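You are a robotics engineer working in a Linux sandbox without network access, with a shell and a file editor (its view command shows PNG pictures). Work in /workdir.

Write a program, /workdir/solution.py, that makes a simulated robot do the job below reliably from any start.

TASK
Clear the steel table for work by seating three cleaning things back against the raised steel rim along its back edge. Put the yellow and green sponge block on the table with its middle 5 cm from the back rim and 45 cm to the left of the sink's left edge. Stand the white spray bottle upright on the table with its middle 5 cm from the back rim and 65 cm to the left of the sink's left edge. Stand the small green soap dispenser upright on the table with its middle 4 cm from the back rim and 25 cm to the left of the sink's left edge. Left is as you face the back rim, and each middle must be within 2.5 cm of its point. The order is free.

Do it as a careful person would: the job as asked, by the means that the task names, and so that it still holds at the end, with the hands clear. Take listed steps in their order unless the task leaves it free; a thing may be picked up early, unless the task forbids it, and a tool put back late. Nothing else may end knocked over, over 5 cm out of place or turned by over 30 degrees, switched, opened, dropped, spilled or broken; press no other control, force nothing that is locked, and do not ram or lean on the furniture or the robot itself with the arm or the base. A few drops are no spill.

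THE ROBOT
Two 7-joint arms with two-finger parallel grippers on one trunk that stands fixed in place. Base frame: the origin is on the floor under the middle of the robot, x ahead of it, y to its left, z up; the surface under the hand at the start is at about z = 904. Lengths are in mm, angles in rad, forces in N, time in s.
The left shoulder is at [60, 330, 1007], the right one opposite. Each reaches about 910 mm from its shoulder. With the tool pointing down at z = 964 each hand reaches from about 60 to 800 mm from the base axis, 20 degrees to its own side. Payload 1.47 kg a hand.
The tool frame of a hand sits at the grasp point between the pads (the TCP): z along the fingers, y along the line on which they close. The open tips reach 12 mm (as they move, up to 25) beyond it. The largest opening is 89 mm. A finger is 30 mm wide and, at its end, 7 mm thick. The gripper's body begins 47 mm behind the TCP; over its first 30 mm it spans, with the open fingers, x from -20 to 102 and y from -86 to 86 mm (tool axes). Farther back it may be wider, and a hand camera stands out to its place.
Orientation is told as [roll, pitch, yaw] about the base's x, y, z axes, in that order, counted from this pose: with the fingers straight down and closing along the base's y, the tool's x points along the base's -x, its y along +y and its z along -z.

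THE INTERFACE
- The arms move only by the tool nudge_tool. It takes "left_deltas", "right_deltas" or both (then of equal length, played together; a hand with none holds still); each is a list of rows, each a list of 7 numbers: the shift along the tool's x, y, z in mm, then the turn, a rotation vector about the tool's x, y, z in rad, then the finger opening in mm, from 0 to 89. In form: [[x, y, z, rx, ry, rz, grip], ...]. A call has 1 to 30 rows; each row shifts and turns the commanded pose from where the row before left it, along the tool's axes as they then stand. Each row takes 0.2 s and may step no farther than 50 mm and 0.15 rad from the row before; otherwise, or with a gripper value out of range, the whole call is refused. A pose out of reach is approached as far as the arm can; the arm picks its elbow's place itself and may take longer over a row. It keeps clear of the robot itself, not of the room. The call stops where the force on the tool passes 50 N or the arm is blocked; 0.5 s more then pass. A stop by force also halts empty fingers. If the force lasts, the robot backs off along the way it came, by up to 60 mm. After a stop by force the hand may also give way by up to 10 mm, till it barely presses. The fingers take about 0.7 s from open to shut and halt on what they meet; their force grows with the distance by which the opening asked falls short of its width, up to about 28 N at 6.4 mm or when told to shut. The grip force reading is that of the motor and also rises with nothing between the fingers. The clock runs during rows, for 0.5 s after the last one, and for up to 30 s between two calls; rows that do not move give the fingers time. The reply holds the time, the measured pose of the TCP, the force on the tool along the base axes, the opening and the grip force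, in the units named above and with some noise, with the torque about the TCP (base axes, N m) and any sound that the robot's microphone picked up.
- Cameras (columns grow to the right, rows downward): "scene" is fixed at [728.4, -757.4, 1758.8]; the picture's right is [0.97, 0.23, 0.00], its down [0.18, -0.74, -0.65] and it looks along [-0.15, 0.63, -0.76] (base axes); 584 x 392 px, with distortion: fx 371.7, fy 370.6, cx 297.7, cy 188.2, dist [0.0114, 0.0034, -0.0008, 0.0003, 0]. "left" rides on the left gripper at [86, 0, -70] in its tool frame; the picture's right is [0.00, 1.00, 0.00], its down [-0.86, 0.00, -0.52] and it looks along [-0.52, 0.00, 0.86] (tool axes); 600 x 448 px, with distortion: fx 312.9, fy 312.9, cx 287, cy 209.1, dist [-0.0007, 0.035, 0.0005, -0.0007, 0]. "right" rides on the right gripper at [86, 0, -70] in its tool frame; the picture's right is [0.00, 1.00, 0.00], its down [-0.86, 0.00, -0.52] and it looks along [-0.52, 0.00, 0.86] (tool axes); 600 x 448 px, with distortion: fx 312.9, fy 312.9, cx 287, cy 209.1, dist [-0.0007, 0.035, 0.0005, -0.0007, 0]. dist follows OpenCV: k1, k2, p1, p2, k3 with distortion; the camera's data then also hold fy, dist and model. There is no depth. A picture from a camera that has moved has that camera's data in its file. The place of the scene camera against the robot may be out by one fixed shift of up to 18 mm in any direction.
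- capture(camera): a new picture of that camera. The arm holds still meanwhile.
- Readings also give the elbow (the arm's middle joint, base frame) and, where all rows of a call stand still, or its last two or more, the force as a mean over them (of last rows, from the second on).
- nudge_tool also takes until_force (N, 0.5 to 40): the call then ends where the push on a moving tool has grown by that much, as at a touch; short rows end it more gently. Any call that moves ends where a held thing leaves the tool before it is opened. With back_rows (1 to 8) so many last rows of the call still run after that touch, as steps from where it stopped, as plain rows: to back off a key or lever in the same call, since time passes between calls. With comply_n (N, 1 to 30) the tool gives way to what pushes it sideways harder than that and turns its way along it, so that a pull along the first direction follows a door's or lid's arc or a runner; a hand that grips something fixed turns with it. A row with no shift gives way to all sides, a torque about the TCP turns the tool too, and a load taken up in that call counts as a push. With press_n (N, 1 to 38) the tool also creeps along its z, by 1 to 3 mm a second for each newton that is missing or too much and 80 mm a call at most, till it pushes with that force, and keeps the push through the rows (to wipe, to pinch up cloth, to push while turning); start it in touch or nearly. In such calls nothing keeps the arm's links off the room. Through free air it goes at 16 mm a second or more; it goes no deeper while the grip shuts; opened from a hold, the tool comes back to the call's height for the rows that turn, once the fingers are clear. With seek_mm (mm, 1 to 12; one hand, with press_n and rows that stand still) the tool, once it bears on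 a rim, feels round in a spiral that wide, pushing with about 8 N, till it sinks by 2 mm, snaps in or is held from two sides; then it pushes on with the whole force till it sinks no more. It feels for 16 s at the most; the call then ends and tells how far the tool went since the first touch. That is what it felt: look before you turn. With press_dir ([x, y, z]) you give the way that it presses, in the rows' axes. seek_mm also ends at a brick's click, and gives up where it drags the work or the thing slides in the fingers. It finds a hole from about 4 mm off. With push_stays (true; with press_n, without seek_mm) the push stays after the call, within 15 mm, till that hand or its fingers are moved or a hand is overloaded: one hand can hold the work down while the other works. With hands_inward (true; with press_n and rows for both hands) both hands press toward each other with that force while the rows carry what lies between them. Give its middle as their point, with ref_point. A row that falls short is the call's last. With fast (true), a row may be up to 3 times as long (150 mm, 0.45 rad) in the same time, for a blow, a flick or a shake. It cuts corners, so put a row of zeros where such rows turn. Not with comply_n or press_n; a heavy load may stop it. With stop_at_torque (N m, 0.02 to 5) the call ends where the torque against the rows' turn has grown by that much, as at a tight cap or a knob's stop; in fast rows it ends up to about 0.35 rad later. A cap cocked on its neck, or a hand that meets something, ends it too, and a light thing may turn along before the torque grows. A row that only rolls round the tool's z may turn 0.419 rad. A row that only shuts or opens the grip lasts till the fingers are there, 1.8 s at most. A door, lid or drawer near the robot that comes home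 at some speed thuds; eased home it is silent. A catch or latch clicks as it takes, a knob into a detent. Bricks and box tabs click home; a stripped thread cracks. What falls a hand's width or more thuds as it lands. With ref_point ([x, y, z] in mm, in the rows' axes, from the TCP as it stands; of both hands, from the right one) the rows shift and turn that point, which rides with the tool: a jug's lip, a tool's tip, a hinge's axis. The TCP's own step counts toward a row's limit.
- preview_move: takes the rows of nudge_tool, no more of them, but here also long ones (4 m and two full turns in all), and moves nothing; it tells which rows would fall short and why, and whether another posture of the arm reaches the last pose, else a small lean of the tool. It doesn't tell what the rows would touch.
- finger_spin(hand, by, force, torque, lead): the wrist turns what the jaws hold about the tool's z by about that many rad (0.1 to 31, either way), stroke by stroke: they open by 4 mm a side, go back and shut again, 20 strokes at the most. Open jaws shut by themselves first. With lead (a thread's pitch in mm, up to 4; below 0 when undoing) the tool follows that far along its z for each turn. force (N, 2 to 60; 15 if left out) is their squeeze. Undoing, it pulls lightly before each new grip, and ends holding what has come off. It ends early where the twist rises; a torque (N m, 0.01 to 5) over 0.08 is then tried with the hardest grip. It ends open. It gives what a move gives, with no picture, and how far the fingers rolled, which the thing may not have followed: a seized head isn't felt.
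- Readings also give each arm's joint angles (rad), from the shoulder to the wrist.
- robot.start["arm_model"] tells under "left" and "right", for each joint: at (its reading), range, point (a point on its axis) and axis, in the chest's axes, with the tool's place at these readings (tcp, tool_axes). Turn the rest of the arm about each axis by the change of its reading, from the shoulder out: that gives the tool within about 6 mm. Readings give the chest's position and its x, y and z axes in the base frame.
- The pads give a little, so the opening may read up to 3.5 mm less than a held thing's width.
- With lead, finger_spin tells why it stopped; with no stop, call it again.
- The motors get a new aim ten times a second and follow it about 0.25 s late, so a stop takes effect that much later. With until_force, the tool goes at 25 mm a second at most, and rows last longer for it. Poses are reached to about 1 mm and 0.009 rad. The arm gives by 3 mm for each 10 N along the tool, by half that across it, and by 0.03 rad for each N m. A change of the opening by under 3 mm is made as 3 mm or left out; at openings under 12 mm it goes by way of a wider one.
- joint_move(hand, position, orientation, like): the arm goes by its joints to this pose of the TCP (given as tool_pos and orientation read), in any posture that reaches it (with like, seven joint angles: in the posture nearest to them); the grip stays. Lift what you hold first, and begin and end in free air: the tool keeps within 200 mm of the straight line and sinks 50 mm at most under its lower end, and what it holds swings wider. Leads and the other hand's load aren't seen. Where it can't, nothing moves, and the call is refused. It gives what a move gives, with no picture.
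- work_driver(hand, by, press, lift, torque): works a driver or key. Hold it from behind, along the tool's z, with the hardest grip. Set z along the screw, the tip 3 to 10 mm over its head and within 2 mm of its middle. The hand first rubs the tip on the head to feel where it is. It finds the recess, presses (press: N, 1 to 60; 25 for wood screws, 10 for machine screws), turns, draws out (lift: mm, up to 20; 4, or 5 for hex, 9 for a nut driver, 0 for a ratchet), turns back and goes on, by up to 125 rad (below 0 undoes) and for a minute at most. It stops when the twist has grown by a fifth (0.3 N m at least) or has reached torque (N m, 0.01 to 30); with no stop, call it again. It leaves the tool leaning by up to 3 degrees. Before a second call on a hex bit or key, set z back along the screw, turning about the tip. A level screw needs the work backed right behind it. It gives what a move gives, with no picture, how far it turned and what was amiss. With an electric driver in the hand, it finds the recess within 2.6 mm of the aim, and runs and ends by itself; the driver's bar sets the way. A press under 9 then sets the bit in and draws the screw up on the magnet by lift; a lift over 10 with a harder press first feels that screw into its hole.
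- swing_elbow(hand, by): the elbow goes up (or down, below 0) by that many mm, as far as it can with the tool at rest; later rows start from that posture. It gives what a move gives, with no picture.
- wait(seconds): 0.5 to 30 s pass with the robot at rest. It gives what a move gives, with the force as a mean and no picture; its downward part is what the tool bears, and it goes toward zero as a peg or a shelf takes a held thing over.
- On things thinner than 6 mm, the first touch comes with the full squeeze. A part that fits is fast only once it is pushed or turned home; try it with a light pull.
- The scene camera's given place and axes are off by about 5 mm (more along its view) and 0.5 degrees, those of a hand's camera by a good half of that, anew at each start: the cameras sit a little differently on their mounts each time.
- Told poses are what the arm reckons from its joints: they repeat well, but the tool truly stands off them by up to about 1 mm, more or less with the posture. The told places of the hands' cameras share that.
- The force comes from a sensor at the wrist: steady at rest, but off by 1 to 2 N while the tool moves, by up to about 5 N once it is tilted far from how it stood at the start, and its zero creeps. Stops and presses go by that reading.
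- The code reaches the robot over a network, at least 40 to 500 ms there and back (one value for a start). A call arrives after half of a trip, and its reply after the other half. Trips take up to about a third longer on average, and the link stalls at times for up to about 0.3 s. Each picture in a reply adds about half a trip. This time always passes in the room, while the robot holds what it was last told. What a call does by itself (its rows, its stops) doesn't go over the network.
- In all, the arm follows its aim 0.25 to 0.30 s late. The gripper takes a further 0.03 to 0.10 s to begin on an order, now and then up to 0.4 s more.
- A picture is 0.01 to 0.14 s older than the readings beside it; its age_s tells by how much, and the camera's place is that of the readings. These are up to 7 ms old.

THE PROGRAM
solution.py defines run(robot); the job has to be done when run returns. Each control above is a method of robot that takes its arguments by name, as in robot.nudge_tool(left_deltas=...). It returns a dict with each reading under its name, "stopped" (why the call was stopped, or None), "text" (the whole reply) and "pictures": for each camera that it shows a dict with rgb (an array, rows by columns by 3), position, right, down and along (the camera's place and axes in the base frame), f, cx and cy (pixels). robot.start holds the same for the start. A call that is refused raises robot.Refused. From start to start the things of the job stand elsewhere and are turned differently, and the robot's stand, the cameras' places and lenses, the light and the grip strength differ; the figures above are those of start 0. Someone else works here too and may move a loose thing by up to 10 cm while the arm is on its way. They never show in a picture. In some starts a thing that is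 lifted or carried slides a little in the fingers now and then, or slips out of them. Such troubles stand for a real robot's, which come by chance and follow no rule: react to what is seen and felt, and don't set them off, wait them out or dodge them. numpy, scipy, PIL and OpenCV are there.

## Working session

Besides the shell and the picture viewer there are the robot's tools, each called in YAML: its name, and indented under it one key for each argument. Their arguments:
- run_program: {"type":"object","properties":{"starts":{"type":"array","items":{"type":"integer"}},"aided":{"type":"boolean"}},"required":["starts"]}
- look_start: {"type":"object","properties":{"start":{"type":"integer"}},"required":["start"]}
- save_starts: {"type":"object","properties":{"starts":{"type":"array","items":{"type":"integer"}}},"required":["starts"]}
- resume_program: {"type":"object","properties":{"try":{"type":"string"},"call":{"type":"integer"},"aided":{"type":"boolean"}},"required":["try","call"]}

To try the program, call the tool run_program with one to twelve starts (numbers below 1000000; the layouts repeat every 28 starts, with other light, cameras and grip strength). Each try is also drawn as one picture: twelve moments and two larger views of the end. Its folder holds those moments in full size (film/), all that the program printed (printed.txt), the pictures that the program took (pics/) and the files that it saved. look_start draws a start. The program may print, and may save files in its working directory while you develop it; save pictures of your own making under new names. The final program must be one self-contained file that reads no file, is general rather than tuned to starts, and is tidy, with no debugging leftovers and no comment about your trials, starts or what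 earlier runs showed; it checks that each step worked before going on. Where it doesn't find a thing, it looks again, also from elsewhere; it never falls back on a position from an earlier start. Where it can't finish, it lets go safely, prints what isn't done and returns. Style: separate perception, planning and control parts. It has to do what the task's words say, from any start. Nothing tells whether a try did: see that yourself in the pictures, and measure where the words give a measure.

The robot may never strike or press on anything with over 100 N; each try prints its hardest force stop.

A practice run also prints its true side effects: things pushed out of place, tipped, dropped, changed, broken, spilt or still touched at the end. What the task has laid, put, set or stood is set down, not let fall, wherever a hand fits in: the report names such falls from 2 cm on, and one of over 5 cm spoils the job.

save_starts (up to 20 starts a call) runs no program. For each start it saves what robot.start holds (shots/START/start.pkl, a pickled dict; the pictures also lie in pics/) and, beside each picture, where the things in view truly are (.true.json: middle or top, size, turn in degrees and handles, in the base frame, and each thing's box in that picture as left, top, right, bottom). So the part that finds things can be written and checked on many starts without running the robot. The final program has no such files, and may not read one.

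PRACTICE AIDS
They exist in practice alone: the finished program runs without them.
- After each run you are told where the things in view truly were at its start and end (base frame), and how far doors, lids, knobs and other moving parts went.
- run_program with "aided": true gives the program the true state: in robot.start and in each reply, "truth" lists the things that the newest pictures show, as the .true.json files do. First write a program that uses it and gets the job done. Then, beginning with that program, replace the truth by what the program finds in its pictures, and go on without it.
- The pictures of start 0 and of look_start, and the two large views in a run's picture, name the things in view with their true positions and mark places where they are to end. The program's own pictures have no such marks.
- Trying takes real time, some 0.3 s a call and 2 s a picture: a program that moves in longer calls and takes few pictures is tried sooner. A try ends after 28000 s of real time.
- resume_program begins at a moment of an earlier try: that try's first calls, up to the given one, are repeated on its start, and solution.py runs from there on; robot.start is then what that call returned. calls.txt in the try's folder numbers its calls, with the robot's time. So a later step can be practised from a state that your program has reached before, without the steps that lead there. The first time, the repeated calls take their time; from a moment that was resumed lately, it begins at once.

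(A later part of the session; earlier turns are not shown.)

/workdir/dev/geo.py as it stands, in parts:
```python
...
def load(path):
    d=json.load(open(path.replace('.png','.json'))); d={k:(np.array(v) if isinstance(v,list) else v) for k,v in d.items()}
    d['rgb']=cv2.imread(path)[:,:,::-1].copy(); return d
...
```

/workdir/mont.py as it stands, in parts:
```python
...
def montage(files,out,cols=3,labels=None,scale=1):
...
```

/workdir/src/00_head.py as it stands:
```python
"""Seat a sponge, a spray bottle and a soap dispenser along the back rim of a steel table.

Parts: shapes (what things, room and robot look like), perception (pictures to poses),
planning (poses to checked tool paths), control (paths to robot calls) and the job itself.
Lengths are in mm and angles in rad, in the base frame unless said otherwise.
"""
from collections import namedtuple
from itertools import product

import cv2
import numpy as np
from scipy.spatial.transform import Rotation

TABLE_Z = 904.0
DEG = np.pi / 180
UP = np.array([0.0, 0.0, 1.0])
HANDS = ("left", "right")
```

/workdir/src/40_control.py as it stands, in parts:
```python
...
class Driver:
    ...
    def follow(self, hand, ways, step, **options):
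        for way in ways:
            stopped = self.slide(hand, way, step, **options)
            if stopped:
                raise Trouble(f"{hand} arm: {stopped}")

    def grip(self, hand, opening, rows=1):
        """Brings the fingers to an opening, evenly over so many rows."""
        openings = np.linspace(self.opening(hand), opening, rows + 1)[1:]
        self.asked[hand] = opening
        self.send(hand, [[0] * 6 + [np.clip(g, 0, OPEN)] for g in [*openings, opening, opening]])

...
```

```bash
cd /workdir && cat src/30_plan.py
```

```text
# ======================================================================================
# Planning
# ======================================================================================

CAMERA_ON_TOP = np.diag([1.0, -1.0, -1.0])
OPEN = 89.0
HOVER_Z = TABLE_Z + 340          # the hand passes over everything on the table at this height
STAND_OFF = 85.0                 # straight run of the hand up to a thing and away from it
CARRY_LIFT = 16.0                # things are carried just clear of the table and of flat litter
RIM_GAP = {SPRAY: 13.0, SOAP: 13.0, SPONGE: 9.0}


def tool_frame(way):
    """A waypoint is (x, y, z, heading, lean, tilt); tilt 0 points down, and the camera is on top."""
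    return Frame(way[:3], turn(2, way[3]) @ turn(0, way[4]) @ turn(1, -way[5]) @ CAMERA_ON_TOP)


def waypoint(tool, near=0.0):
    """The waypoint of a tool pose, with its heading within half a turn of `near`."""
    M = tool.R @ CAMERA_ON_TOP
    heading = np.arctan2(-M[0, 1], M[1, 1])
    lean, tilt = np.arcsin(np.clip(M[2, 1], -1, 1)), np.arctan2(M[2, 0], M[2, 2])
    return np.array([*tool.p, near + wrap(heading - near), lean, tilt])


def moved(way, by):
    return np.concatenate([way[:3] + by, way[3:]])


def backed_off(way, distance):
    return moved(way, -distance * tool_frame(way).R[:, 2])


def between(start, end, step, angle_step):
    """Evenly spaced waypoints after `start`, up to `end`."""
    change = end - start
    count = max(1, np.linalg.norm(change[:3]) / step, np.abs(change[3:]).sum() / angle_step)
    count = int(np.ceil(count))
    return [start + change * k / count for k in range(1, count + 1)]


class Arm:
    """Kinematics of one arm, and the postures that its controller takes along a tool path."""

    LIMIT_MARGIN = np.array([0.2, 0.15, 0.2, 0.1, 0.2, 0.15, 0.3])
    HOME_POSTURE = [0.0, -0.8, 0.0, 1.7, 0.0, 1.4, 0.0]

    def __init__(self, hand, start):
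        model, chest = start["arm_model"][hand], Frame(start["chest position"], np.transpose(start["chest axes"]))
        self.hand, self.limits = hand, np.array(model["range"])
        self._set_axes(chest.outward(model["point"]), np.array(model["axis"]) @ chest.R.T)
        self.tool = chest * Frame(model["tcp"], np.transpose(model["tool_axes"]))
        self.tool, _, _, points, axes = self.forward(-np.array(model["at"]))
        self._set_axes(points, axes)
        self.shoulder = self.points[1]
        wrist = self.tool.inward(self.points[5])
        self.wrist_back, self.wrist_aside = -wrist[2], np.hypot(*wrist[:2])
        self.span = sum(np.linalg.norm(self.points[i] - self.points[3]) for i in (1, 5))
        self.home = np.array([400.0, 0.9 * self.shoulder[1], TABLE_Z + 510, 0, 0, 48 * DEG])

    def _set_axes(self, points, axes):
        self.points, self.axes = points, axes / np.linalg.norm(axes, axis=1)[:, None]
        self.cross = np.array([np.cross(np.eye(3), axis) for axis in self.axes])
        self.cross2 = self.cross @ self.cross

    def forward(self, q):
        """The tool pose, each link's rotation and shift, and each joint's point and axis."""
        turns = np.eye(3) + np.sin(q)[:, None, None] * self.cross + (1 - np.cos(q))[:, None, None] * self.cross2
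        R, t, points = np.empty((8, 3, 3)), np.zeros((8, 3)), np.empty((7, 3))
        R[0] = np.eye(3)
        for i in range(7):
            points[i] = R[i] @ self.points[i] + t[i]
            R[i + 1] = R[i] @ turns[i]
            t[i + 1] = points[i] - R[i + 1] @ self.points[i]
        return Frame(t[7], R[7]) * self.tool, R, t, points, np.einsum("nij,nj->ni", R[:7], self.axes)

    def step_to(self, q, target):
        """The posture after the least joint motion to a nearby tool pose; None if there is none."""
        for _ in range(8):
            tool, _, _, points, axes = self.forward(q)
            E = target.R @ tool.R.T
            error = np.concatenate([(target.p - tool.p) / 1000, (E - E.T)[[2, 0, 1], [1, 2, 0]] / 2])
            if np.abs(error[:3]).max() < 5e-4 and np.abs(error[3:]).max() < 2e-3:
                return q
            lever = (tool.p - points) / 1000
            sweep = axes[:, [1, 2, 0]] * lever[:, [2, 0, 1]] - axes[:, [2, 0, 1]] * lever[:, [1, 2, 0]]
            J = np.hstack([sweep, axes]).T
            q = q + J.T @ np.linalg.solve(J @ J.T + 1e-4 * np.eye(6), error)
        return None

    def follow(self, q, tools):
        """The postures along tool poses; None where the arm stretches, jerks or nears a joint limit."""
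        low = np.minimum(self.limits[:, 0] + self.LIMIT_MARGIN, q - 0.02)
        high = np.maximum(self.limits[:, 1] - self.LIMIT_MARGIN, q + 0.02)
        postures = []
        for tool in tools:
            after = self.step_to(q, tool)
            if after is None or np.any(after < low) or np.any(after > high) or np.abs(after - q).max() > 0.6:
                return None
            q = after
            postures.append(q)
        return postures

    def home_posture(self):
        q = np.array(self.HOME_POSTURE)
        for way in between(waypoint(self.forward(q)[0]), self.home, 25, 0.1):
            q = self.step_to(q, tool_frame(way))
        return q

    def spheres(self, q, opening):
        """Centres and radii of the spheres that fill the arm (first) and its hand."""
        tool, R, t, _, _ = self.forward(q)
        link = ARM_SPHERES[:, 0].astype(int)
        arm = np.einsum("nij,nj->ni", R[link], ARM_SPHERES[:, 1:4] + self.shoulder) + t[link]
        hand = np.vstack([PALM_SPHERES, finger_spheres(opening)])
        return np.vstack([arm, tool.outward(hand[:, :3])]), np.concatenate([ARM_SPHERES[:, 4], hand[:, 3]])

    def strain(self, positions, directions):
        """A cost of tool poses that grows as the arm stretches, folds or reaches backward."""
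        to_shoulder = self.shoulder - (positions - self.wrist_back * directions)
        along = np.sum(to_shoulder * directions, axis=-1)
        across = np.sqrt(np.maximum(np.sum(to_shoulder ** 2, axis=-1) - along ** 2, 0))
        wrist = np.hypot(along, across - self.wrist_aside)
        outward = (positions - self.shoulder)[..., :2]
        forward = np.sum(outward * directions[..., :2], axis=-1) / np.linalg.norm(outward, axis=-1)
        cost = (np.maximum(wrist - 560, 0) / 50) ** 2 + (np.maximum(340 - wrist, 0) / 70) ** 2
        cost = cost + 5 * np.maximum(0.3 - forward, 0) ** 2
        return np.where((wrist > self.span - 7) | (wrist < 170), np.inf, cost)


class World:
    """What stands where: the bench frame, the job's things, litter and the arms' postures."""

    def __init__(self, arms):
        self.arms, self.bench, self.things, self.litter, self.postures = arms, None, {}, [], {}

    def with_thing(self, name, pose):
        other = World(self.arms)
        other.bench, other.litter, other.postures = self.bench, self.litter, self.postures
        other.things = {**self.things, name: pose}
        return other

    def miss(self, name):
        """How far a thing's middle is from its goal; infinite if it does not stand as it should."""
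        pose = self.things.get(name)
        if pose is None or pose.R[2, 2] < 0.95:
            return np.inf
        return np.linalg.norm(self.bench.inward(pose.outward(SHAPES[name].middle))[:2] - GOALS[name])

    def obstacles(self, skip=None):
        """Triples (solid, pose, margin)."""
        found = [(STAND, Frame(), 20)]
        if self.bench is not None:
            found += [(TABLE_TOP, self.bench, 1), (BACK_RIM, self.bench, 4), (FITTINGS, self.bench, 15)]
        found += [(SHAPES[name].solid, pose, 12) for name, pose in self.things.items() if name != skip]
        return found + [(Solid([post(0, 0, r, 0, h)]), on_table(x, y), 4) for x, y, r, h in self.litter]

    def hits(self, points, radii, skip=None):
        return any(solid.touches(pose.inward(points), radii + margin) for solid, pose, margin in self.obstacles(skip))

    def arm_is_clear(self, arm, postures, opening, skip=None):
        """Whether an arm keeps off the room, itself and the other arm; only its hand may near `skip`."""
        spheres = [arm.spheres(q, opening) for q in postures]
        centres, radii = np.array([c for c, _ in spheres]), spheres[0][1]
        if self.hits(centres.reshape(-1, 3), np.tile(radii, len(postures)), skip):
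            return False
        links = len(ARM_SPHERES)
        if skip in self.things:
            points = self.things[skip].inward(centres[:, :links].reshape(-1, 3))
            if SHAPES[skip].solid.touches(points, np.tile(radii[:links], len(postures)) + 10):
                return False
        upper, lower = np.flatnonzero(ARM_SPHERES[:, 0] <= 2), np.arange(links - 6, len(radii))
        gaps = np.linalg.norm(centres[:, upper, None] - centres[:, None, lower], axis=-1)
        if (gaps < radii[upper, None] + radii[lower] + 10).any():
            return False
        other = next(hand for hand in HANDS if hand != arm.hand)
        other_centres, other_radii = self.arms[other].spheres(self.postures[other], OPEN)
        large, other_large = radii > 12, other_radii > 12
        gaps = np.linalg.norm(centres[:, large, None] - other_centres[other_large], axis=-1)
        return not (gaps < radii[large, None] + other_radii[other_large] + 35).any()

    def load_is_clear(self, arm, postures, name, poses):
        """Whether a carried thing keeps off everything but the table's top."""
        hull = SHAPES[name].hull[::2]
        points = np.array([pose.outward(hull) for pose in poses])
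        for solid, pose, margin in self.obstacles(name):
            flat = pose.inward(points.reshape(-1, 3))
            if solid is not TABLE_TOP and solid.touches(flat, np.full(len(flat), 1.5 * margin)):
                return False
        upper = np.flatnonzero(ARM_SPHERES[:, 0] <= 5)
        for q, cloud in zip(postures, points):
            centres, radii = arm.spheres(q, OPEN)
            if (np.linalg.norm(cloud[:, None] - centres[upper], axis=-1) < radii[upper] + 10).any():
                return False
        return True

    def trace(self, arm, q, ways, opening, skip=None, load=None):
        """The posture at the end of a path, or None if it is not safe. `load` is the pose of `skip` in the tool."""
        for start, end in zip(ways, ways[1:]):
            tools = [tool_frame(way) for way in between(start, end, 22, 0.1)]
            postures = arm.follow(q, tools)
            if postures is None:
                return None
            if load is None:
                if not self.arm_is_clear(arm, postures, opening, skip):
                    return None
            else:
                bare = self.with_thing(skip, None)
                del bare.things[skip]
                if not (bare.arm_is_clear(arm, postures, opening)
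                        and bare.load_is_clear(arm, postures, skip, [tool * load for tool in tools])):
                    return None
            q = postures[-1]
        return q

    def route(self, arm, q, start, end, opening):
        """A safe way for the empty hand: (waypoints from start to end, last posture), or None."""
        def overhead(way):
            inward = (arm.shoulder - way[:3]) * (1, 1, 0)
            inward /= np.linalg.norm(inward)
            if way[2] > HOVER_Z:
                return [[]]
            return [[moved(way, pull * inward + rise * UP)] for rise, pull in (
                (HOVER_Z - way[2], 0), (HOVER_Z - way[2], 70), (100, 0), (100, 90), (HOVER_Z - way[2], 160),
                (HOVER_Z - way[2] + 60, -60))] + [[]]

        swings = [[]] + [[np.array([arm.shoulder[0] + 480, y, HOVER_Z + 30, end[3], 0, min(end[5], 50 * DEG)])]
                         for y in (0.5 * arm.shoulder[1], arm.shoulder[1])]
        for swing, leave, arrive in product(swings, overhead(start), overhead(end)):
            ways = [start] + leave + swing + arrive + [end]
            last = self.trace(arm, q, ways, opening)
            if last is not None:
                return ways, last
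        return None


# A grasp holds the tool at `seat` in the thing's frame. The hand comes in `dip` lower with `opening`;
# once the jaws have shut to `width`, the thing is at `load` in the tool's frame.
Grasp = namedtuple("Grasp", "seat dip opening width load cost")


def fits(name, tool, opening, margin, run=STAND_OFF):
    """Whether the hand keeps off a thing on its straight run up to `tool` (in the thing's frame)."""
    hand = np.vstack([PALM_SPHERES, finger_spheres(opening)])
    backs = np.arange(0, run + 1, 6.0)
    points = np.vstack([tool.outward(hand[:, :3] - back * UP) for back in backs])
    return not SHAPES[name].solid.touches(points, np.tile(hand[:, 3], len(backs)) + margin)


def neck_grasps(name, height, dip, width, tilts):
    """Grasps from the side on a bottle's neck, clear of its trigger or pump."""
    grasps = []
    for heading, (tilt, cost) in product(np.arange(-150, 151, 15) * DEG, tilts):
        seat = tool_frame(backed_off(np.array([0, 0, height, heading, 0, tilt * DEG]), 9))
        if fits(name, seat.shifted(-dip * UP), 66, 3.5):
            grasps.append(Grasp(seat, dip, 66.0, width, seat.inverse(), cost))
    return grasps


def sponge_grasps():
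    """Grasps across the sponge's width; skewed or leaning ones reach farther but cost more."""
    grasps = []
    for side, tilt, back, skew, lean in product((0, np.pi), (10, 25, 38, 48, 56, 62), (0, 16),
                                                (0, -10, 10, -18, 18), (0, -10, 10)):
        if lean and (not back or not skew):
            continue
        way = np.array([0, 0, 0, side, lean * DEG, tilt * DEG])
        tips = [(x, y * (g / 2 + 7), finger_reach(g)) for x in (-15, 15) for y in (-1, 1) for g in (OPEN, 50)]
        way[2] = 4 - tool_frame(way).outward(tips)[:, 2].min()
        way[0] = -np.cos(side) * (back + 8 * np.sin(tilt * DEG))
        held = tool_frame(way)
        seat = Frame(R=turn(2, skew * DEG)) * held
        cost = back / 25 + (skew / 11) ** 2 + 0.5 * abs(lean) + max(tilt - 50, 0) / 12
        grasps.append(Grasp(seat, 0.0, OPEN, 52.0, held.inverse(), cost))
    return grasps


GRASPS = {
    SPRAY: neck_grasps(SPRAY, 187, 12, 28, [(78, 0), (68, 0.6), (88, 0.4)]),
    SOAP: neck_grasps(SOAP, 127, 0, 31, [(70, 0), (60, 0.5), (78, 0.3)]),
    SPONGE: sponge_grasps(),
}

# A move: the arm goes by `reach` to the stand-off of `entry`, takes the thing at `seat`,
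# follows `carry` and sets it down at `place`, where its pose is `target`.
Move = namedtuple("Move", "name arm grasp reach entry seat carry place target final")


class Planner:
    """Finds the next pick-and-place: arm, grasp, way across the table and place."""

    TRIES = 60

    def __init__(self, world):
        self.world, self.picks = world, {}

    def goal_pose(self, name, yaw, spare=0.0):
        """The pose at the goal, drawn back as far as the thing needs to clear the rim, and that distance."""
        bench, shape = self.world.bench, SHAPES[name]
        R = turn(2, yaw - bench.yaw)
        foot = (shape.hull[shape.hull[:, 2] < RIM_HEIGHT] - shape.middle) @ R.T
        x, y = GOALS[name]
        back = max(x + foot[:, 0].max() + RIM_GAP[name], spare)
        return bench * Frame((np.array([x - back, y, 0]) - R @ shape.middle) * (1, 1, 0), R), back

    @staticmethod
    def strains(arm, name, pose, held=False):
        """The arm's strain for each grasp of a thing at a pose."""
        tools = [g.load.inverse() if held else g.seat for g in GRASPS[name]]
        positions, directions = np.array([t.p for t in tools]), np.array([t.R[:, 2] for t in tools])
        return arm.strain(pose.outward(positions), directions @ pose.R.T)

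    def goal_targets(self, name):
        """Pairs (cost, pose): near the point and flat against the rim is best."""
        targets = []
        for yaw in np.arange(0, 360, 10) * DEG + self.world.bench.yaw:
            pose, back = self.goal_pose(name, yaw)
            askew = abs(np.cos(yaw - self.world.bench.yaw)) * (name != SPONGE)
            if back < 17:
                targets.append(((back / 8) ** 2 + 2 * askew, pose))
            if back < 4:
                targets.append((2 + 2 * askew, self.goal_pose(name, yaw, 8)[0]))
        return targets

    def options(self, name, targets):
        """Rows (cost, arm, grasp index, target) within reach at both ends, cheapest first."""
        pose, rows = self.world.things[name], []
        own = np.array([g.cost for g in GRASPS[name]])
        for arm in self.world.arms.values():
            picking = own + self.strains(arm, name, pose)
            for extra, target in targets:
                costs = picking + self.strains(arm, name, target, held=True) + extra + 0.4 * pose.angle_to(target)
                rows += [(costs[i], arm, i, target) for i in np.flatnonzero(np.isfinite(costs))]
        return sorted(rows, key=lambda row: row[0])

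    def pick(self, name, arm, grasp):
        """(reach, entry, seat, posture at the seat) from the arm's home, or None."""
        world, pose = self.world, self.world.things[name]
        seat = waypoint(pose * grasp.seat, np.arctan2(*(pose.p - arm.shoulder)[1::-1]))
        entry = moved(seat, -grasp.dip * pose.R[:, 2])
        before = backed_off(entry, STAND_OFF)
        hand = np.vstack([PALM_SPHERES, finger_spheres(grasp.opening)])
        if any(world.hits(tool_frame(way).outward(hand[:, :3]), hand[:, 3], name) for way in (entry, before)):
            return None
        found = world.route(arm, world.postures[arm.hand], arm.home, before, grasp.opening)
        q = found and world.trace(arm, found[1], [before, entry, seat], grasp.opening, name)
        return None if q is None else (found[0], entry, seat, q)

    def carries(self, name, seat, place):
        """Ways from seat to place: low and straight, low round things, and last over low things."""
        bench = self.world.bench
        for lift in (CARRY_LIFT, 3 * CARRY_LIFT):
            start, end = moved(seat, lift * UP), moved(place, lift * UP)
            last = moved(end, -45 * bench.R[:, 0])
            yield [start, last, end]
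            yield [start, np.r_[start[:3], last[3:]], last, end]
            yield [start, np.r_[last[:3], start[3:]], last, end]
            spots = [bench.outward((x, y, 0)) for x in (-110, -220, -330, -440, -550) for y in range(100, 1000, 110)]
            lengths = [np.linalg.norm((s - start[:3])[:2]) + np.linalg.norm((s - last[:3])[:2]) for s in spots]
            for index in np.argsort(lengths)[:14]:
                for share in (0.5, 0.0, 1.0):
                    via = start + share * (last - start)
                    via[:2] = spots[index][:2]
                    yield [start, via, last, end]

    def carry(self, name, arm, q, seat, place, grasp, load):
        """A safe way for the held thing from seat to place from which the hand can leave, or None."""
        world = self.world
        after = world.with_thing(name, tool_frame(place) * load)
        hull = SHAPES[name].hull[::3]
        tries = 0
        for ways in self.carries(name, seat, place):
            tools = [tool_frame(w) for a, b in zip(ways, ways[1:]) for w in between(a, b, 25, 0.2)]
            points = np.vstack([(tool * load).outward(hull) for tool in tools])
            if world.hits(points, np.full(len(points), 2.0), name):
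                continue
            end = world.trace(arm, q, [seat] + ways + [place], grasp.width, name, load)
            away = backed_off(place, STAND_OFF)
            end = None if end is None else after.trace(arm, end, [place, away], grasp.width + 14, name)
            if end is not None and after.route(arm, end, away, arm.home, grasp.width + 14):
                return ways
            tries += 1
            if tries == 8:
                break
        return None

    def move(self, name, targets, final, tries):
        """The cheapest safe move of a thing to one of the targets, or None."""
        world, failures = self.world, {}
        for _, arm, index, target in self.options(name, targets):
            grasp, key = GRASPS[name][index], (name, arm.hand, index)
            if self.picks.get(key, ()) is None or failures.get(key, 0) >= 2:
                continue
            tool = target * grasp.load.inverse()
            hand = np.vstack([PALM_SPHERES, finger_spheres(grasp.width + 14)])
            points = target.outward(SHAPES[name].hull)
            if world.hits(tool.outward(hand[:, :3]), hand[:, 3], name) or world.hits(
                    points[points[:, 2] > TABLE_Z + 3], np.zeros(np.sum(points[:, 2] > TABLE_Z + 3)), name):
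                continue
            tries -= 1
            if tries < 0:
                return None
            if key not in self.picks:
                self.picks[key] = self.pick(name, arm, grasp)
                if self.picks[key] is None:
                    continue
            reach, entry, seat, q = self.picks[key]
            place = waypoint(tool, np.arctan2(*(target.p - arm.shoulder)[1::-1]))
            carry = self.carry(name, arm, q, seat, place, grasp, grasp.load)
            if carry is not None:
                return Move(name, arm, grasp, reach, entry, seat, carry, place, target, final)
            failures[key] = failures.get(key, 0) + 1
        return None

    def direct(self, name, tries=TRIES):
        return self.move(name, self.goal_targets(name), True, tries)

    def staged(self, name):
        """A move to a free spot from which the thing can be taken anew and brought to its goal."""
        world, ranked = self.world, []
        arms, pose = world.arms.values(), world.things[name]
        own = np.array([g.cost for g in GRASPS[name]])
        goals = self.goal_targets(name)
        first = {arm: own + self.strains(arm, name, pose) for arm in arms}
        second = {arm: own + np.min([cost + self.strains(arm, name, target, held=True) for cost, target in goals], axis=0)
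                  for arm in arms}
        others = [other.p for key, other in world.things.items() if key != name]
        for x, y, yaw in product((-200, -290, -380, -470), range(130, 900, 90), np.arange(0, 360, 30) * DEG):
            spot = world.bench * Frame((x, y, 0), turn(2, yaw))
            if min([np.linalg.norm(spot.p - p) for p in others], default=np.inf) < 170:
                continue
            there = {arm: self.strains(arm, name, spot) for arm in arms}
            cost = sum(min(np.min(step[arm] + there[arm]) for arm in arms) for step in (first, second))
            if np.isfinite(cost):
                ranked.append((cost + np.linalg.norm(spot.p - pose.p) / 250 + 0.4 * pose.angle_to(spot), spot))
        for _, spot in sorted(ranked, key=lambda row: row[0])[:25]:
            move = self.move(name, [(0.0, spot)], False, 10)
            if move and Planner(world.with_thing(name, spot)).direct(name, 12):
                return move
        return None

    def next_move(self, pending):
        """The move to make now, the tallest thing first, or None."""
        for search in (self.direct, self.staged):
            for name in pending:
                move = search(name)
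                if move:
                    return move
        return None
```

```bash
cd /workdir && cat src/40_control.py dev/aid1.py dev/tplan.py dev/geo.py mont.py
```

```text
# ======================================================================================
# Control
# ======================================================================================

class Trouble(Exception):
    """A step did not go as planned."""


class Driver:
    """Turns waypoints into robot calls, checks that they were reached and keeps the latest readings."""

    FREE, CARRY, NEAR, CREEP = 36.0, 13.0, 8.0, 1.2        # mm per row

    def __init__(self, robot):
        self.robot, self.reading = robot, robot.start
        self.heading = dict.fromkeys(HANDS, 0.0)
        self.asked = dict.fromkeys(HANDS, OPEN)

    def tool(self, hand):
        turned = Rotation.from_euler("xyz", self.reading[hand + "_orientation"]).as_matrix()
        return Frame(self.reading[hand + "_tool_pos"], turned @ np.diag([-1.0, 1.0, -1.0]))

    def way(self, hand):
        return waypoint(self.tool(hand), self.heading[hand])

    def posture(self, hand):
        return np.array(self.reading[hand + "_joint angles"])

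    def opening(self, hand):
        return self.reading[hand + "_opening"]

    def squeeze(self, hand):
        return self.reading[hand + "_finger_force"]

    def lift_force(self, hand):
        return self.reading[hand + "_force"][2]

    def picture(self, camera):
        return self.robot.capture(camera=camera)["pictures"][camera]

    def send(self, hand, rows, **options):
        """Plays rows; tells why the call was stopped, if it was."""
        self.reading = self.robot.nudge_tool(**{hand + "_deltas": [[float(v) for v in row] for row in rows]}, **options)
        return self.reading["stopped"]

    def slide(self, hand, end, step, **options):
        """Moves straight to a waypoint, easing in and out; tells why it stopped early, if it did."""
        start = self.way(hand)
        count = len(between(start, end, step, min(0.13, 0.007 * step + 0.01)))
        pace = np.concatenate([[0.3, 0.7], np.ones(count - 2), [0.7, 0.3]]) if count > 3 else np.ones(count)
        ways = start + np.outer(np.cumsum(pace) / pace.sum(), end - start)
        for chunk in np.array_split(ways, -(-len(ways) // 30)):
            rows, last = [], self.tool(hand)
            for tool in map(tool_frame, chunk):
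                change = last.inverse() * tool
                rows.append([*change.p, *Rotation.from_matrix(change.R).as_rotvec(), self.asked[hand]])
                last = tool
            stopped = self.send(hand, rows, **options)
            self.heading[hand] = chunk[len(chunk) // 2 if stopped else -1][3]
            if stopped:
                return stopped
            tool = self.tool(hand)
            if np.linalg.norm(tool.p - last.p) > 9 or tool.angle_to(last) > 0.08:
                return "the arm fell short"
        return None

    def follow(self, hand, ways, step, **options):
        for way in ways:
            stopped = self.slide(hand, way, step, **options)
            if stopped:
                raise Trouble(f"{hand} arm: {stopped}")

    def grip(self, hand, opening, rows=1):
        """Brings the fingers to an opening, evenly over so many rows."""
        openings = np.linspace(self.opening(hand), opening, rows + 1)[1:]
        self.asked[hand] = opening
        self.send(hand, [[0] * 6 + [np.clip(g, 0, OPEN)] for g in [*openings, opening, opening]])

    def take_posture(self, hand, way, posture):
        tool = tool_frame(way)
        orientation = Rotation.from_matrix(tool.R @ np.diag([-1.0, 1.0, -1.0])).as_euler("xyz")
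        self.reading = self.robot.joint_move(hand=hand, position=tool.p.tolist(), orientation=orientation.tolist(),
                                             like=posture.tolist())
        self.heading[hand] = way[3]

import pickle,time
np.set_printoptions(precision=1,suppress=True,linewidth=200)
class Rec:
    def __init__(s,robot): s.r=robot; s.start=robot.start; s.Refused=robot.Refused; s.truth={}; s.note(robot.start); s.shots=[]; s.last=robot.start
    def note(s,r):
        for t in r.get('truth',[]): s.truth[t['name']]=t
    def __getattr__(s,n):
        f=getattr(s.r,n)
        def g(**k):
            r=f(**k); s.note(r)
            if n=='capture': s.shots.append(dict(cam=k['camera'],pic=r['pictures'][k['camera']],truth=dict(s.truth),reading={a:b for a,b in s.last.items() if a not in('pictures','truth','text')},tag=s.tag))
            elif 'clock' in r:
                s.last=r; h='left' if 'left_deltas' in k or k.get('hand')=='left' else 'right'
                extra=[l for l in r['text'].split('\n') if not l.startswith(('left','right','clock','chest'))]
                print('   ',r['clock'],h[0],r[h+'_tool_pos'],'F',r[h+'_force'],'M',r[h+'_moment'],'g',r[h+'_opening'],r[h+'_finger_force'],s.show(),*extra)
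            return r
        return g
    tag=''; watch=None
    def show(s):
        t=s.truth.get(s.watch)
        return '' if t is None else (t['centre'],t.get('yaw'),t.get('tilt'))
def true_pose(n,t):
    c=np.array(t['centre'],float)
    if n==SPONGE:
        k=np.array(t['corners']); e=[k[1]-k[0],k[2]-k[1]]; e=max(e,key=np.linalg.norm); yaw=np.arctan2(e[1],e[0])
    else: yaw=np.radians(t['yaw']+180)
    f=on_table(c[0],c[1],yaw); return f.shifted(-(f.R@SHAPES[n].middle)*(1,1,0))
def run(robot):
    r=Rec(robot); d=Driver(r)
    arms={h:Arm(h,robot.start) for h in HANDS}; w=World(arms)
    def sync(): w.postures={h:d.posture(h) for h in HANDS}
    def upd():
        for n in SHAPES:
            if n in r.truth: w.things[n]=true_pose(n,r.truth[n])
    def shot(c,tag): r.tag=tag; d.picture(c)
    try:
        for h,a in arms.items():
            sync(); best=None
            for near in (3,-3):
                s=waypoint(d.tool(h),near); ways=[s,moved(s,UP*max(0,1230-s[2])),a.home]
                q=w.trace(a,d.posture(h),ways,OPEN)
                if q is not None and (best is None or abs(q[6])<best[0]): best=abs(q[6]),ways
            d.heading[h]=best[1][0][3]; d.follow(h,best[1][1:],d.FREE); d.take_posture(h,a.home,a.home_posture())
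        for c in ('left','right','scene'): shot(c,'survey')
        T=r.truth['steel table top']['top']; w.bench=on_table(T[0]+340,T[1]-470)
        pending=list(SHAPES)
        for it in range(6):
            if not pending: break
            sync(); upd(); m=Planner(w).next_move(pending)
            if m is None: print('NO PLAN'); break
            h=m.arm.hand; n=m.name; g=m.grasp; r.watch=n
            print('MOVE',n,h,m.final,np.degrees(m.seat[3:]),np.degrees(m.place[3:]))
            d.asked[h]=g.opening; d.follow(h,m.reach[1:],d.FREE)
            p0=w.things[n]; shot(h,'standoff '+n); upd()
            if np.linalg.norm(p0.p-w.things[n].p)<5:
                d.follow(h,[backed_off(m.entry,40)],d.NEAR); shot(h,'near '+n); upd()
            if np.linalg.norm(p0.p-w.things[n].p)>5:
                print('MOVED',p0.p,w.things[n].p,np.degrees(w.things[n].yaw)); d.follow(h,m.reach[::-1],d.FREE); d.take_posture(h,m.arm.home,m.arm.home_posture()); continue
            d.follow(h,[m.entry],d.NEAR); shot(h,'entry '+n)
            if g.dip:
                d.grip(h,46); d.follow(h,[(m.entry*2+m.seat)/3],4); d.grip(h,38); d.follow(h,[m.seat],4)
            d.grip(h,44 if n==SPONGE else 0,3)
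            try:
                d.follow(h,m.carry[:1],4); shot(h,'lifted '+n)
                d.follow(h,m.carry[1:],d.CARRY); shot(h,'held '+n)
            except Trouble as e:
                print('TROUBLE',e); shot(h,'lost '+n); shot('scene','lost '+n); d.send(h,[[0]*6+[0]]*5); shot(h,'lost '+n); print(r.truth[n]); break
            print('lower',d.slide(h,moved(m.place,-3*UP),d.CREEP,until_force={SPRAY:5,SOAP:3,SPONGE:3}[n]))
            d.grip(h,d.opening(h)+14 if n!=SPONGE else 72,3)
            away=backed_off(d.way(h),STAND_OFF); d.follow(h,[away],d.NEAR); shot(h,'placed '+n); upd(); sync()
            print('PLACED',n,'miss %.1f'%w.miss(n),'planned',m.target.p,np.degrees(m.target.yaw),'is',w.things[n].p,np.degrees(w.things[n].yaw))
            ways,_=w.route(m.arm,d.posture(h),away,m.arm.home,d.opening(h)); d.follow(h,ways[1:],d.FREE); d.grip(h,OPEN); d.take_posture(h,m.arm.home,m.arm.home_posture())
            if m.final: pending.remove(n)
        for c in ('left','right','scene'): shot(c,'end')
    finally:
        pickle.dump((robot.start,r.shots),open('shots.pkl','wb'))
import sys,time,json,pickle
exec(''.join(open(f'src/{n}.py').read() for n in ('00_head','10_shapes','30_plan')))
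np.set_printoptions(precision=2,suppress=True,linewidth=200)
def truth_world(s):
    d=pickle.load(open(f'shots/{s}/start.pkl','rb')); t={}
    for c in ['scene','left','right']:
        for x in json.load(open(f'shots/{s}/pics/000_{c}.true.json'))['things']: t[x['name']]=x
    arms={h:Arm(h,d) for h in HANDS}; w=World(arms)
    T=t['steel table top']['top']; w.bench=on_table(T[0]+340,T[1]-470)
    for n in SHAPES:
        c=t[n]['centre']; w.things[n]=on_table(c[0],c[1]-3*(n==SPRAY),np.pi/2)
    w.litter=[(T[0]+220,T[1]+410,37,30)]
    if 'red jar lid' in t: w.litter.append((*t['red jar lid']['centre'][:2],27,7))
    w.postures={h:a.home_posture() for h,a in arms.items()}
    return w
def solve(w,verbose=True):
    pending=list(SHAPES); n=0
    while pending and n<7:
        t0=time.time(); m=Planner(w).next_move(pending); n+=1
        if m is None:
            print('   FAIL',pending,round(time.time()-t0,1),[w.things[k].p[:2].round() for k in pending]); return False
        w=w.with_thing(m.name,m.target)
        if verbose: print('  ',m.name[:6],m.arm.hand[0],'final' if m.final else 'STAGE','seat',m.seat[:3].round(),np.degrees(m.seat[3:]).round(),'place',m.place[:3].round(),np.degrees(m.place[3:4]).round(),'yaw',round(np.degrees(m.target.yaw)),'via',len(m.reach),len(m.carry),'lift',round(m.carry[0][2]-m.seat[2]),'miss %.0f'%w.miss(m.name),'cost %.1f'%m.grasp.cost,'t %.1f'%(time.time()-t0))
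        if m.final: pending.remove(m.name)
    return True
if __name__=='__main__':
    print({n:len(g) for n,g in GRASPS.items()})
    for n in (SPRAY,SOAP): print([(round(np.degrees(waypoint(g.seat)[3])),round(np.degrees(waypoint(g.seat)[5]))) for g in GRASPS[n] if waypoint(g.seat)[3]>-0.01])
    for s in map(int,sys.argv[1:]):
        w=truth_world(s); print(s,w.bench.p[:2]); solve(w)
    print(w.postures)
import numpy as np, cv2, json, pickle
def load(path):
    d=json.load(open(path.replace('.png','.json'))); d={k:(np.array(v) if isinstance(v,list) else v) for k,v in d.items()}
    d['rgb']=cv2.imread(path)[:,:,::-1].copy(); return d
def proj(c,P):
    d=np.asarray(P,float)-c['position']; z=d@c['along']; x=d@c['right']/z; y=d@c['down']/z
    k1,k2,p1,p2,k3=c['dist']; r2=x*x+y*y; s=1+k1*r2+k2*r2**2+k3*r2**3
    u=c['f']*(x*s+2*p1*x*y+p2*(r2+2*x*x))+c['cx']; v=c['fy']*(y*s+p1*(r2+2*y*y)+2*p2*x*y)+c['cy']
    bad=(z<=0)|(r2>3)
    return np.where(bad,-99,u),np.where(bad,-99,v)
def ray(c,u,v):
    K=np.array([[c['f'],0,c['cx']],[0,c['fy'],c['cy']],[0,0,1]])
    q=cv2.undistortPoints(np.array([[[u,v]]],float),K,np.array(c['dist'],float))[0,0]
    return c['along']+q[0]*c['right']+q[1]*c['down']
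def hit(c,u,v,axis=2,val=904):
    d=ray(c,u,v); return c['position']+d*(val-c['position'][axis])/d[axis]
def rect(c,o,a,b,na,nb):
    I,J=np.meshgrid(np.arange(na),np.arange(nb))
    P=np.array(o,float)+I[...,None]*np.array(a,float)+J[...,None]*np.array(b,float)
    u,v=proj(c,P); return cv2.remap(c['rgb'],u.astype('f4'),v.astype('f4'),cv2.INTER_CUBIC)
import sys,cv2,numpy as np
def montage(files,out,cols=3,labels=None,scale=1):
    ims=[cv2.imread(f) if isinstance(f,str) else f for f in files]
    ims=[cv2.resize(i,None,fx=scale,fy=scale,interpolation=cv2.INTER_AREA if scale<1 else cv2.INTER_CUBIC) for i in ims]
    h=max(i.shape[0] for i in ims);w=max(i.shape[1] for i in ims)
    rows=(len(ims)+cols-1)//cols
    M=np.zeros((rows*h,cols*w,3),np.uint8)
    for k,i in enumerate(ims):
        i=i.copy()
        if labels: cv2.putText(i,str(labels[k]),(5,20),0,0.7,(0,0,255),2)
        M[k//cols*h:k//cols*h+i.shape[0],k%cols*w:k%cols*w+i.shape[1]]=i
    cv2.imwrite(out,M)
```

```bash
cd /workdir && cat runs/009_start0/printed.txt | cut -c1-260; ls runs/009_start0 runs/009_start0/pics; python3 - <<'E'
import json
for s in range(28):
    t={}
    for c in ['scene','left','right']:
        for x in json.load(open(f'shots/{s}/pics/000_{c}.true.json'))['things']: t[x['name']]=x
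    T=t['steel table top']['top']
    print(s,T[:2],[ (n[:5],[round(v) for v in t[n]['centre'][:2]]) for n in ('spray bottle','soap dispenser','sponge','red jar lid') if n in t])
E
```

```text
    0.8 l [308.6, 85.5, 1260.5] F [-0.1, 0.0, -0.1] M [-0.01, -0.02, 0.0] g 88.8 0.2 
    4.8 l [356.5, 194.0, 1339.2] F [0.4, -0.3, -0.1] M [0.03, 0.02, -0.02] g 88.8 0.0 
    8.6 l [398.8, 297.6, 1414.8] F [-0.4, 0.2, 0.3] M [-0.04, -0.01, -0.04] g 88.8 0.1 
    9.6 l [399.8, 297.1, 1413.6] F [-0.2, 0.0, 0.3] M [-0.02, 0.0, -0.02] g 88.8 0.0 
    10.5 r [328.8, -211.7, 1273.7] F [0.2, 0.1, 0.0] M [-0.01, 0.03, -0.01] g 88.8 0.1 
    14.5 r [365.3, -254.9, 1345.6] F [0.1, -0.2, 0.0] M [0.04, 0.02, 0.04] g 88.8 0.0 
    18.3 r [400.6, -297.3, 1413.6] F [0.2, -0.4, -0.1] M [0.05, 0.07, 0.01] g 88.8 0.1 
    19.3 r [400.4, -296.9, 1414.0] F [0.2, -0.2, -0.3] M [0.03, 0.04, -0.01] g 88.8 0.1 
MOVE spray bottle left True [45.  0. 78.] [35.  0. 78.]
    22.6 l [539.6, 166.1, 1274.3] F [-0.6, 0.0, 0.2] M [-0.04, -0.03, -0.07] g 65.9 0.0 ([506.0, 177.0, 1039.0], -90.0, 0)
    24.4 l [440.4, 108.8, 1243.1] F [-1.2, -0.2, 0.2] M [-0.05, 0.02, -0.13] g 65.9 0.0 ([506.0, 177.0, 1039.0], -90.0, 0)
    26.4 l [440.5, 108.8, 1098.7] F [-1.5, 0.3, 0.1] M [-0.04, -0.01, -0.22] g 65.9 0.0 ([506.0, 177.0, 1039.0], -90.0, 0)
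    28.7 l [471.8, 140.1, 1088.4] F [-1.0, 0.0, 0.3] M [-0.05, 0.03, -0.14] g 65.9 0.0 ([506.0, 177.0, 1039.0], -90.0, 0)
    31.0 l [500.0, 167.8, 1080.9] F [-1.1, 0.0, 0.0] M [-0.02, -0.01, -0.15] g 65.9 0.0 ([506.0, 177.0, 1039.0], -90.0, 0)
    32.5 l [500.0, 168.2, 1080.9] F [-1.2, 0.7, 0.3] M [-0.01, 0.01, -0.12] g 46.0 0.2 ([506.0, 177.0, 1039.0], -90.0, 0)
    33.5 l [500.2, 166.9, 1085.1] F [-1.0, 0.4, 0.3] M [-0.06, 0.02, -0.18] g 46.0 0.0 ([506.0, 177.0, 1039.0], -90.0, 0)
    35.1 l [499.9, 167.8, 1085.3] F [-2.1, 0.8, 3.0] M [-0.06, -0.01, -0.12] g 40.7 17.0 ([507.0, 177.0, 1039.0], -90.0, 0)
    36.2 l [499.5, 167.1, 1092.6] F [-0.5, -0.3, -0.5] M [-0.08, 0.02, -0.17] g 34.9 4.9 ([507.0, 176.0, 1039.0], -94.0, 0) stopped in row 2 (left hand): the held thing left the tool; the commanded pose is now the measured one
Traceback (most recent call last):
  File "solution.py", line 811, in run
    d.grip(h,46); d.follow(h,[(m.entry*2+m.seat)/3],4); d.grip(h,38); d.follow(h,[m.seat],4)
                                                                      ~~~~~~~~^^^^^^^^^^^^^^
  File "solution.py", line 736, in follow
    raise Trouble(f"{hand} arm: {stopped}")
<run_path>.Trouble: left arm: stopped in row 2 (left hand): the held thing left the tool; the commanded pose is now the measured one
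runs/009_start0:
calls.txt
film
film.png
pics
printed.txt
shots.pkl
solution.py

runs/009_start0/pics:
000_left.json
000_left.png
000_right.json
000_right.png
000_scene.json
000_scene.png
011_left.json
011_left.png
012_right.json
012_right.png
014_scene.json
014_scene.png
019_left.json
019_left.png
021_left.json
021_left.png
023_left.json
023_left.png
0 [540.0, -20.0] [('spray', [506, 177]), ('soap ', [461, -301]), ('spong', [615, -109])]
1 [490.0, 30.0] [('spray', [202, 271]), ('soap ', [233, -33]), ('spong', [355, 91]), ('red j', [398, 418])]
2 [590.0, 130.0] [('spray', [640, 240]), ('soap ', [497, 32]), ('spong', [783, -123])]
3 [490.0, 130.0] [('spray', [446, 463]), ('soap ', [534, 19]), ('spong', [258, 418])]
4 [540.0, -20.0] [('spray', [722, 152]), ('soap ', [627, -228]), ('spong', [542, 3]), ('red j', [621, 300])]
5 [590.0, -20.0] [('spray', [614, -50]), ('soap ', [316, -456]), ('spong', [553, -418]), ('red j', [498, 133])]
6 [490.0, 230.0] [('spray', [396, 442]), ('soap ', [331, -15]), ('spong', [706, 148])]
7 [490.0, 30.0] [('spray', [631, 228]), ('soap ', [569, -280]), ('spong', [188, -62]), ('red j', [398, 264])]
8 [490.0, -70.0] [('spray', [653, 151]), ('soap ', [652, -432]), ('spong', [360, 94]), ('red j', [470, 250])]
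9 [490.0, 30.0] [('spray', [248, 177]), ('soap ', [462, -251]), ('spong', [216, -155]), ('red j', [398, 307])]
10 [590.0, -70.0] [('spray', [404, 165]), ('soap ', [835, -356]), ('spong', [478, -80])]
11 [490.0, -70.0] [('spray', [462, 206]), ('soap ', [527, -198]), ('spong', [391, -171])]
12 [540.0, -20.0] [('spray', [400, 356]), ('soap ', [411, -174]), ('spong', [311, 4]), ('red j', [319, 300])]
13 [540.0, 80.0] [('spray', [532, 379]), ('soap ', [532, -298]), ('spong', [442, -45]), ('red j', [448, 327])]
14 [490.0, 230.0] [('spray', [303, 621]), ('soap ', [329, -76]), ('spong', [304, 72]), ('red j', [202, 550])]
15 [590.0, -20.0] [('spray', [434, 0]), ('soap ', [464, -442]), ('spong', [756, -153]), ('red j', [498, 141])]
16 [490.0, -70.0] [('spray', [513, 162]), ('soap ', [425, -114]), ('spong', [497, 27]), ('red j', [280, 250])]
17 [490.0, -20.0] [('spray', [559, 93]), ('soap ', [418, -447]), ('spong', [559, -76]), ('red j', [398, 143])]
18 [540.0, -70.0] [('spray', [396, 73]), ('soap ', [592, -298]), ('spong', [442, -176]), ('red j', [384, 250])]
19 [490.0, 330.0] [('spray', [281, 572]), ('soap ', [354, 80]), ('spong', [220, 163]), ('red j', [398, 512])]
20 [490.0, 130.0] [('spray', [466, 172]), ('soap ', [325, -63]), ('spong', [227, 142]), ('red j', [329, 450])]
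21 [490.0, -70.0] [('spray', [576, 369]), ('soap ', [367, -80]), ('spong', [601, -54]), ('red j', [398, 421])]
22 [590.0, -70.0] [('spray', [493, 76]), ('soap ', [522, -216]), ('spong', [428, -172]), ('red j', [304, 250])]
23 [490.0, -70.0] [('spray', [499, 349]), ('soap ', [291, -182]), ('spong', [316, 136]), ('red j', [398, 285])]
24 [490.0, -70.0] [('spray', [618, -37]), ('soap ', [703, -259]), ('spong', [442, -296]), ('red j', [446, 250])]
25 [540.0, 80.0] [('spray', [677, 110]), ('soap ', [322, -75]), ('spong', [598, -69]), ('red j', [448, 349])]
26 [490.0, -20.0] [('spray', [449, -58]), ('soap ', [425, -209]), ('spong', [558, 37]), ('red j', [333, 300])]
27 [490.0, -70.0] [('spray', [546, 222]), ('soap ', [314, -401]), ('spong', [311, 182]), ('red j', [398, 369])]
```

View /workdir/runs/009_start0/film.png

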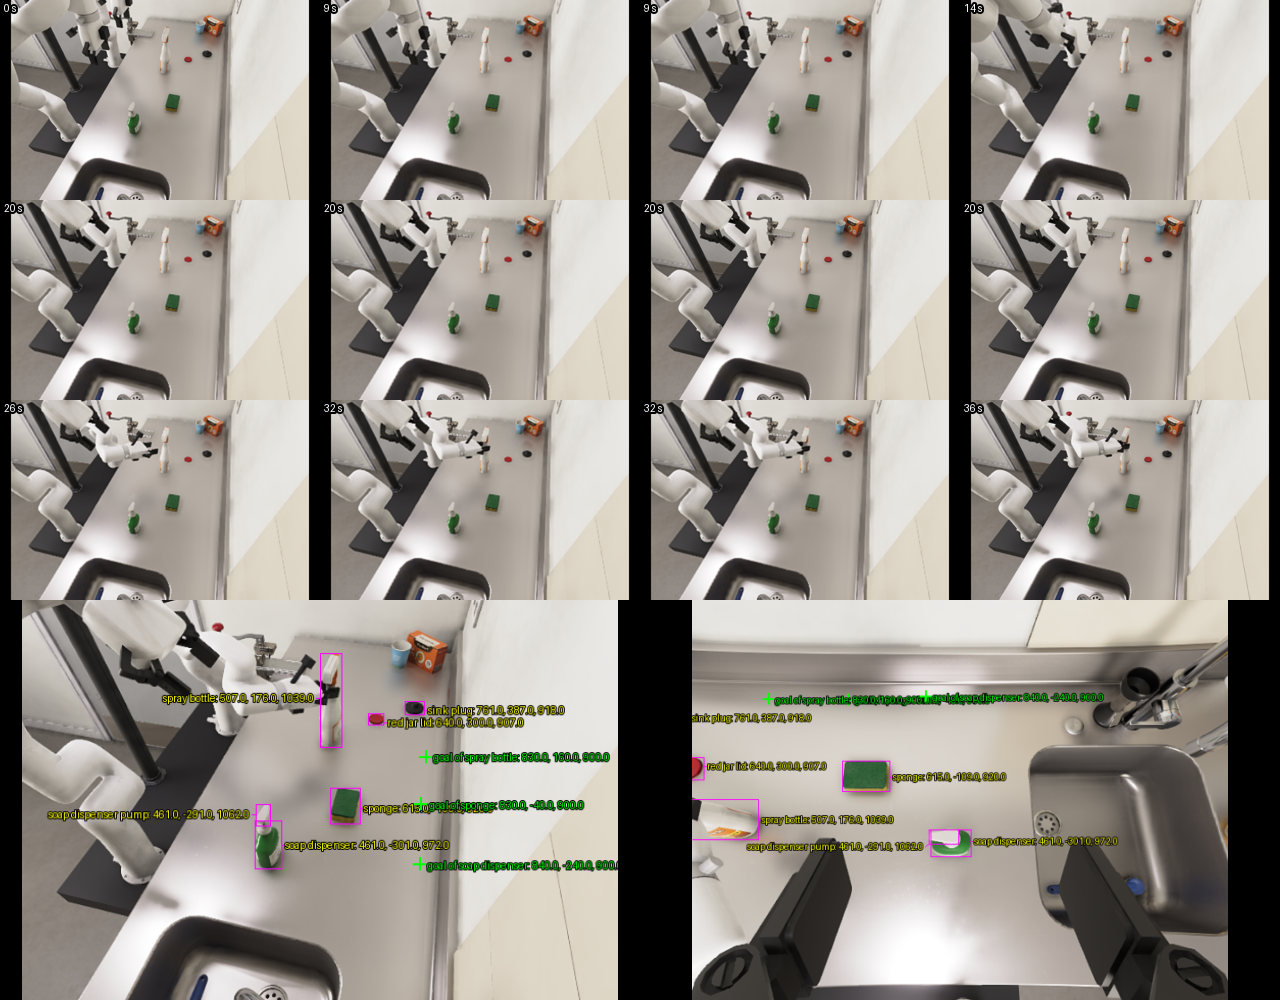

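```bash
cd /workdir && python3 -c "
from mont import montage
montage(['runs/009_start0/pics/%s.png'%n for n in ('011_left','012_right','019_left','021_left','023_left','014_scene')],'v/a.png',3)"
```

```text
(no output)
```

View /workdir/v/a.png

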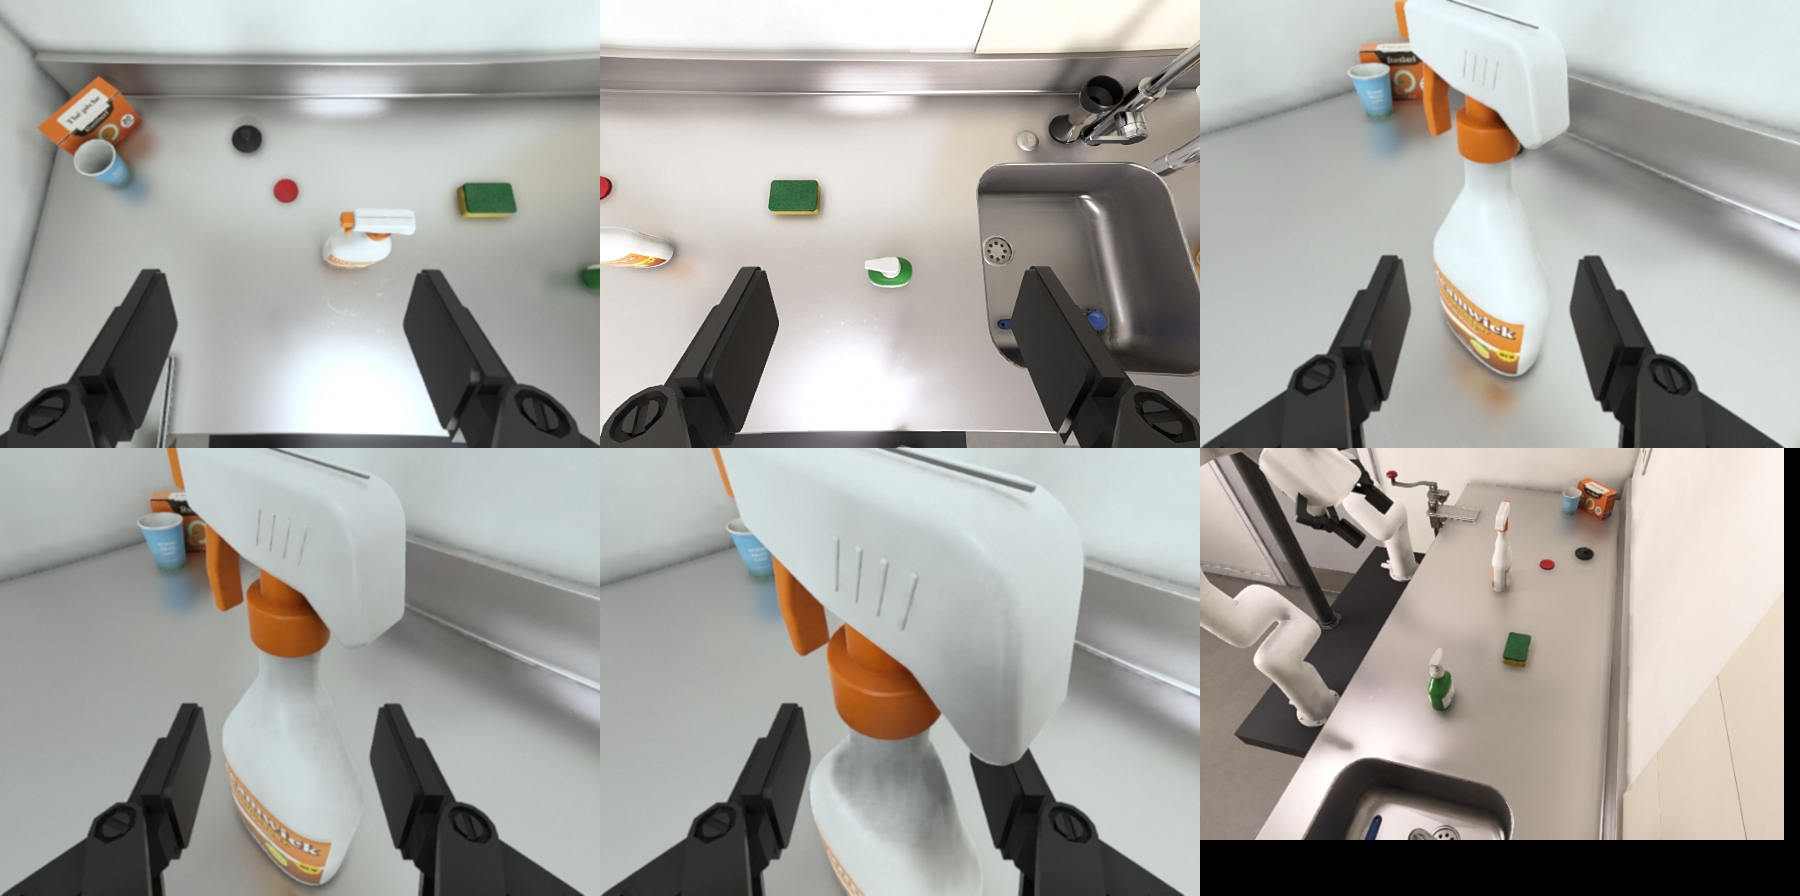

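```bash
cd /workdir && python3 - <<'E'
s=open('dev/aid1.py').read()
s=s.replace("d.grip(h,46); d.follow(h,[(m.entry*2+m.seat)/3],4); d.grip(h,38); d.follow(h,[m.seat],4)","d.grip(h,52); d.asked[h]=46; d.follow(h,[m.seat],4)")
open('dev/aid1.py','w').write(s)
E
cat src/00_head.py src/10_shapes.py src/30_plan.py src/40_control.py dev/aid1.py > solution.py
```

```text
(no output)
```

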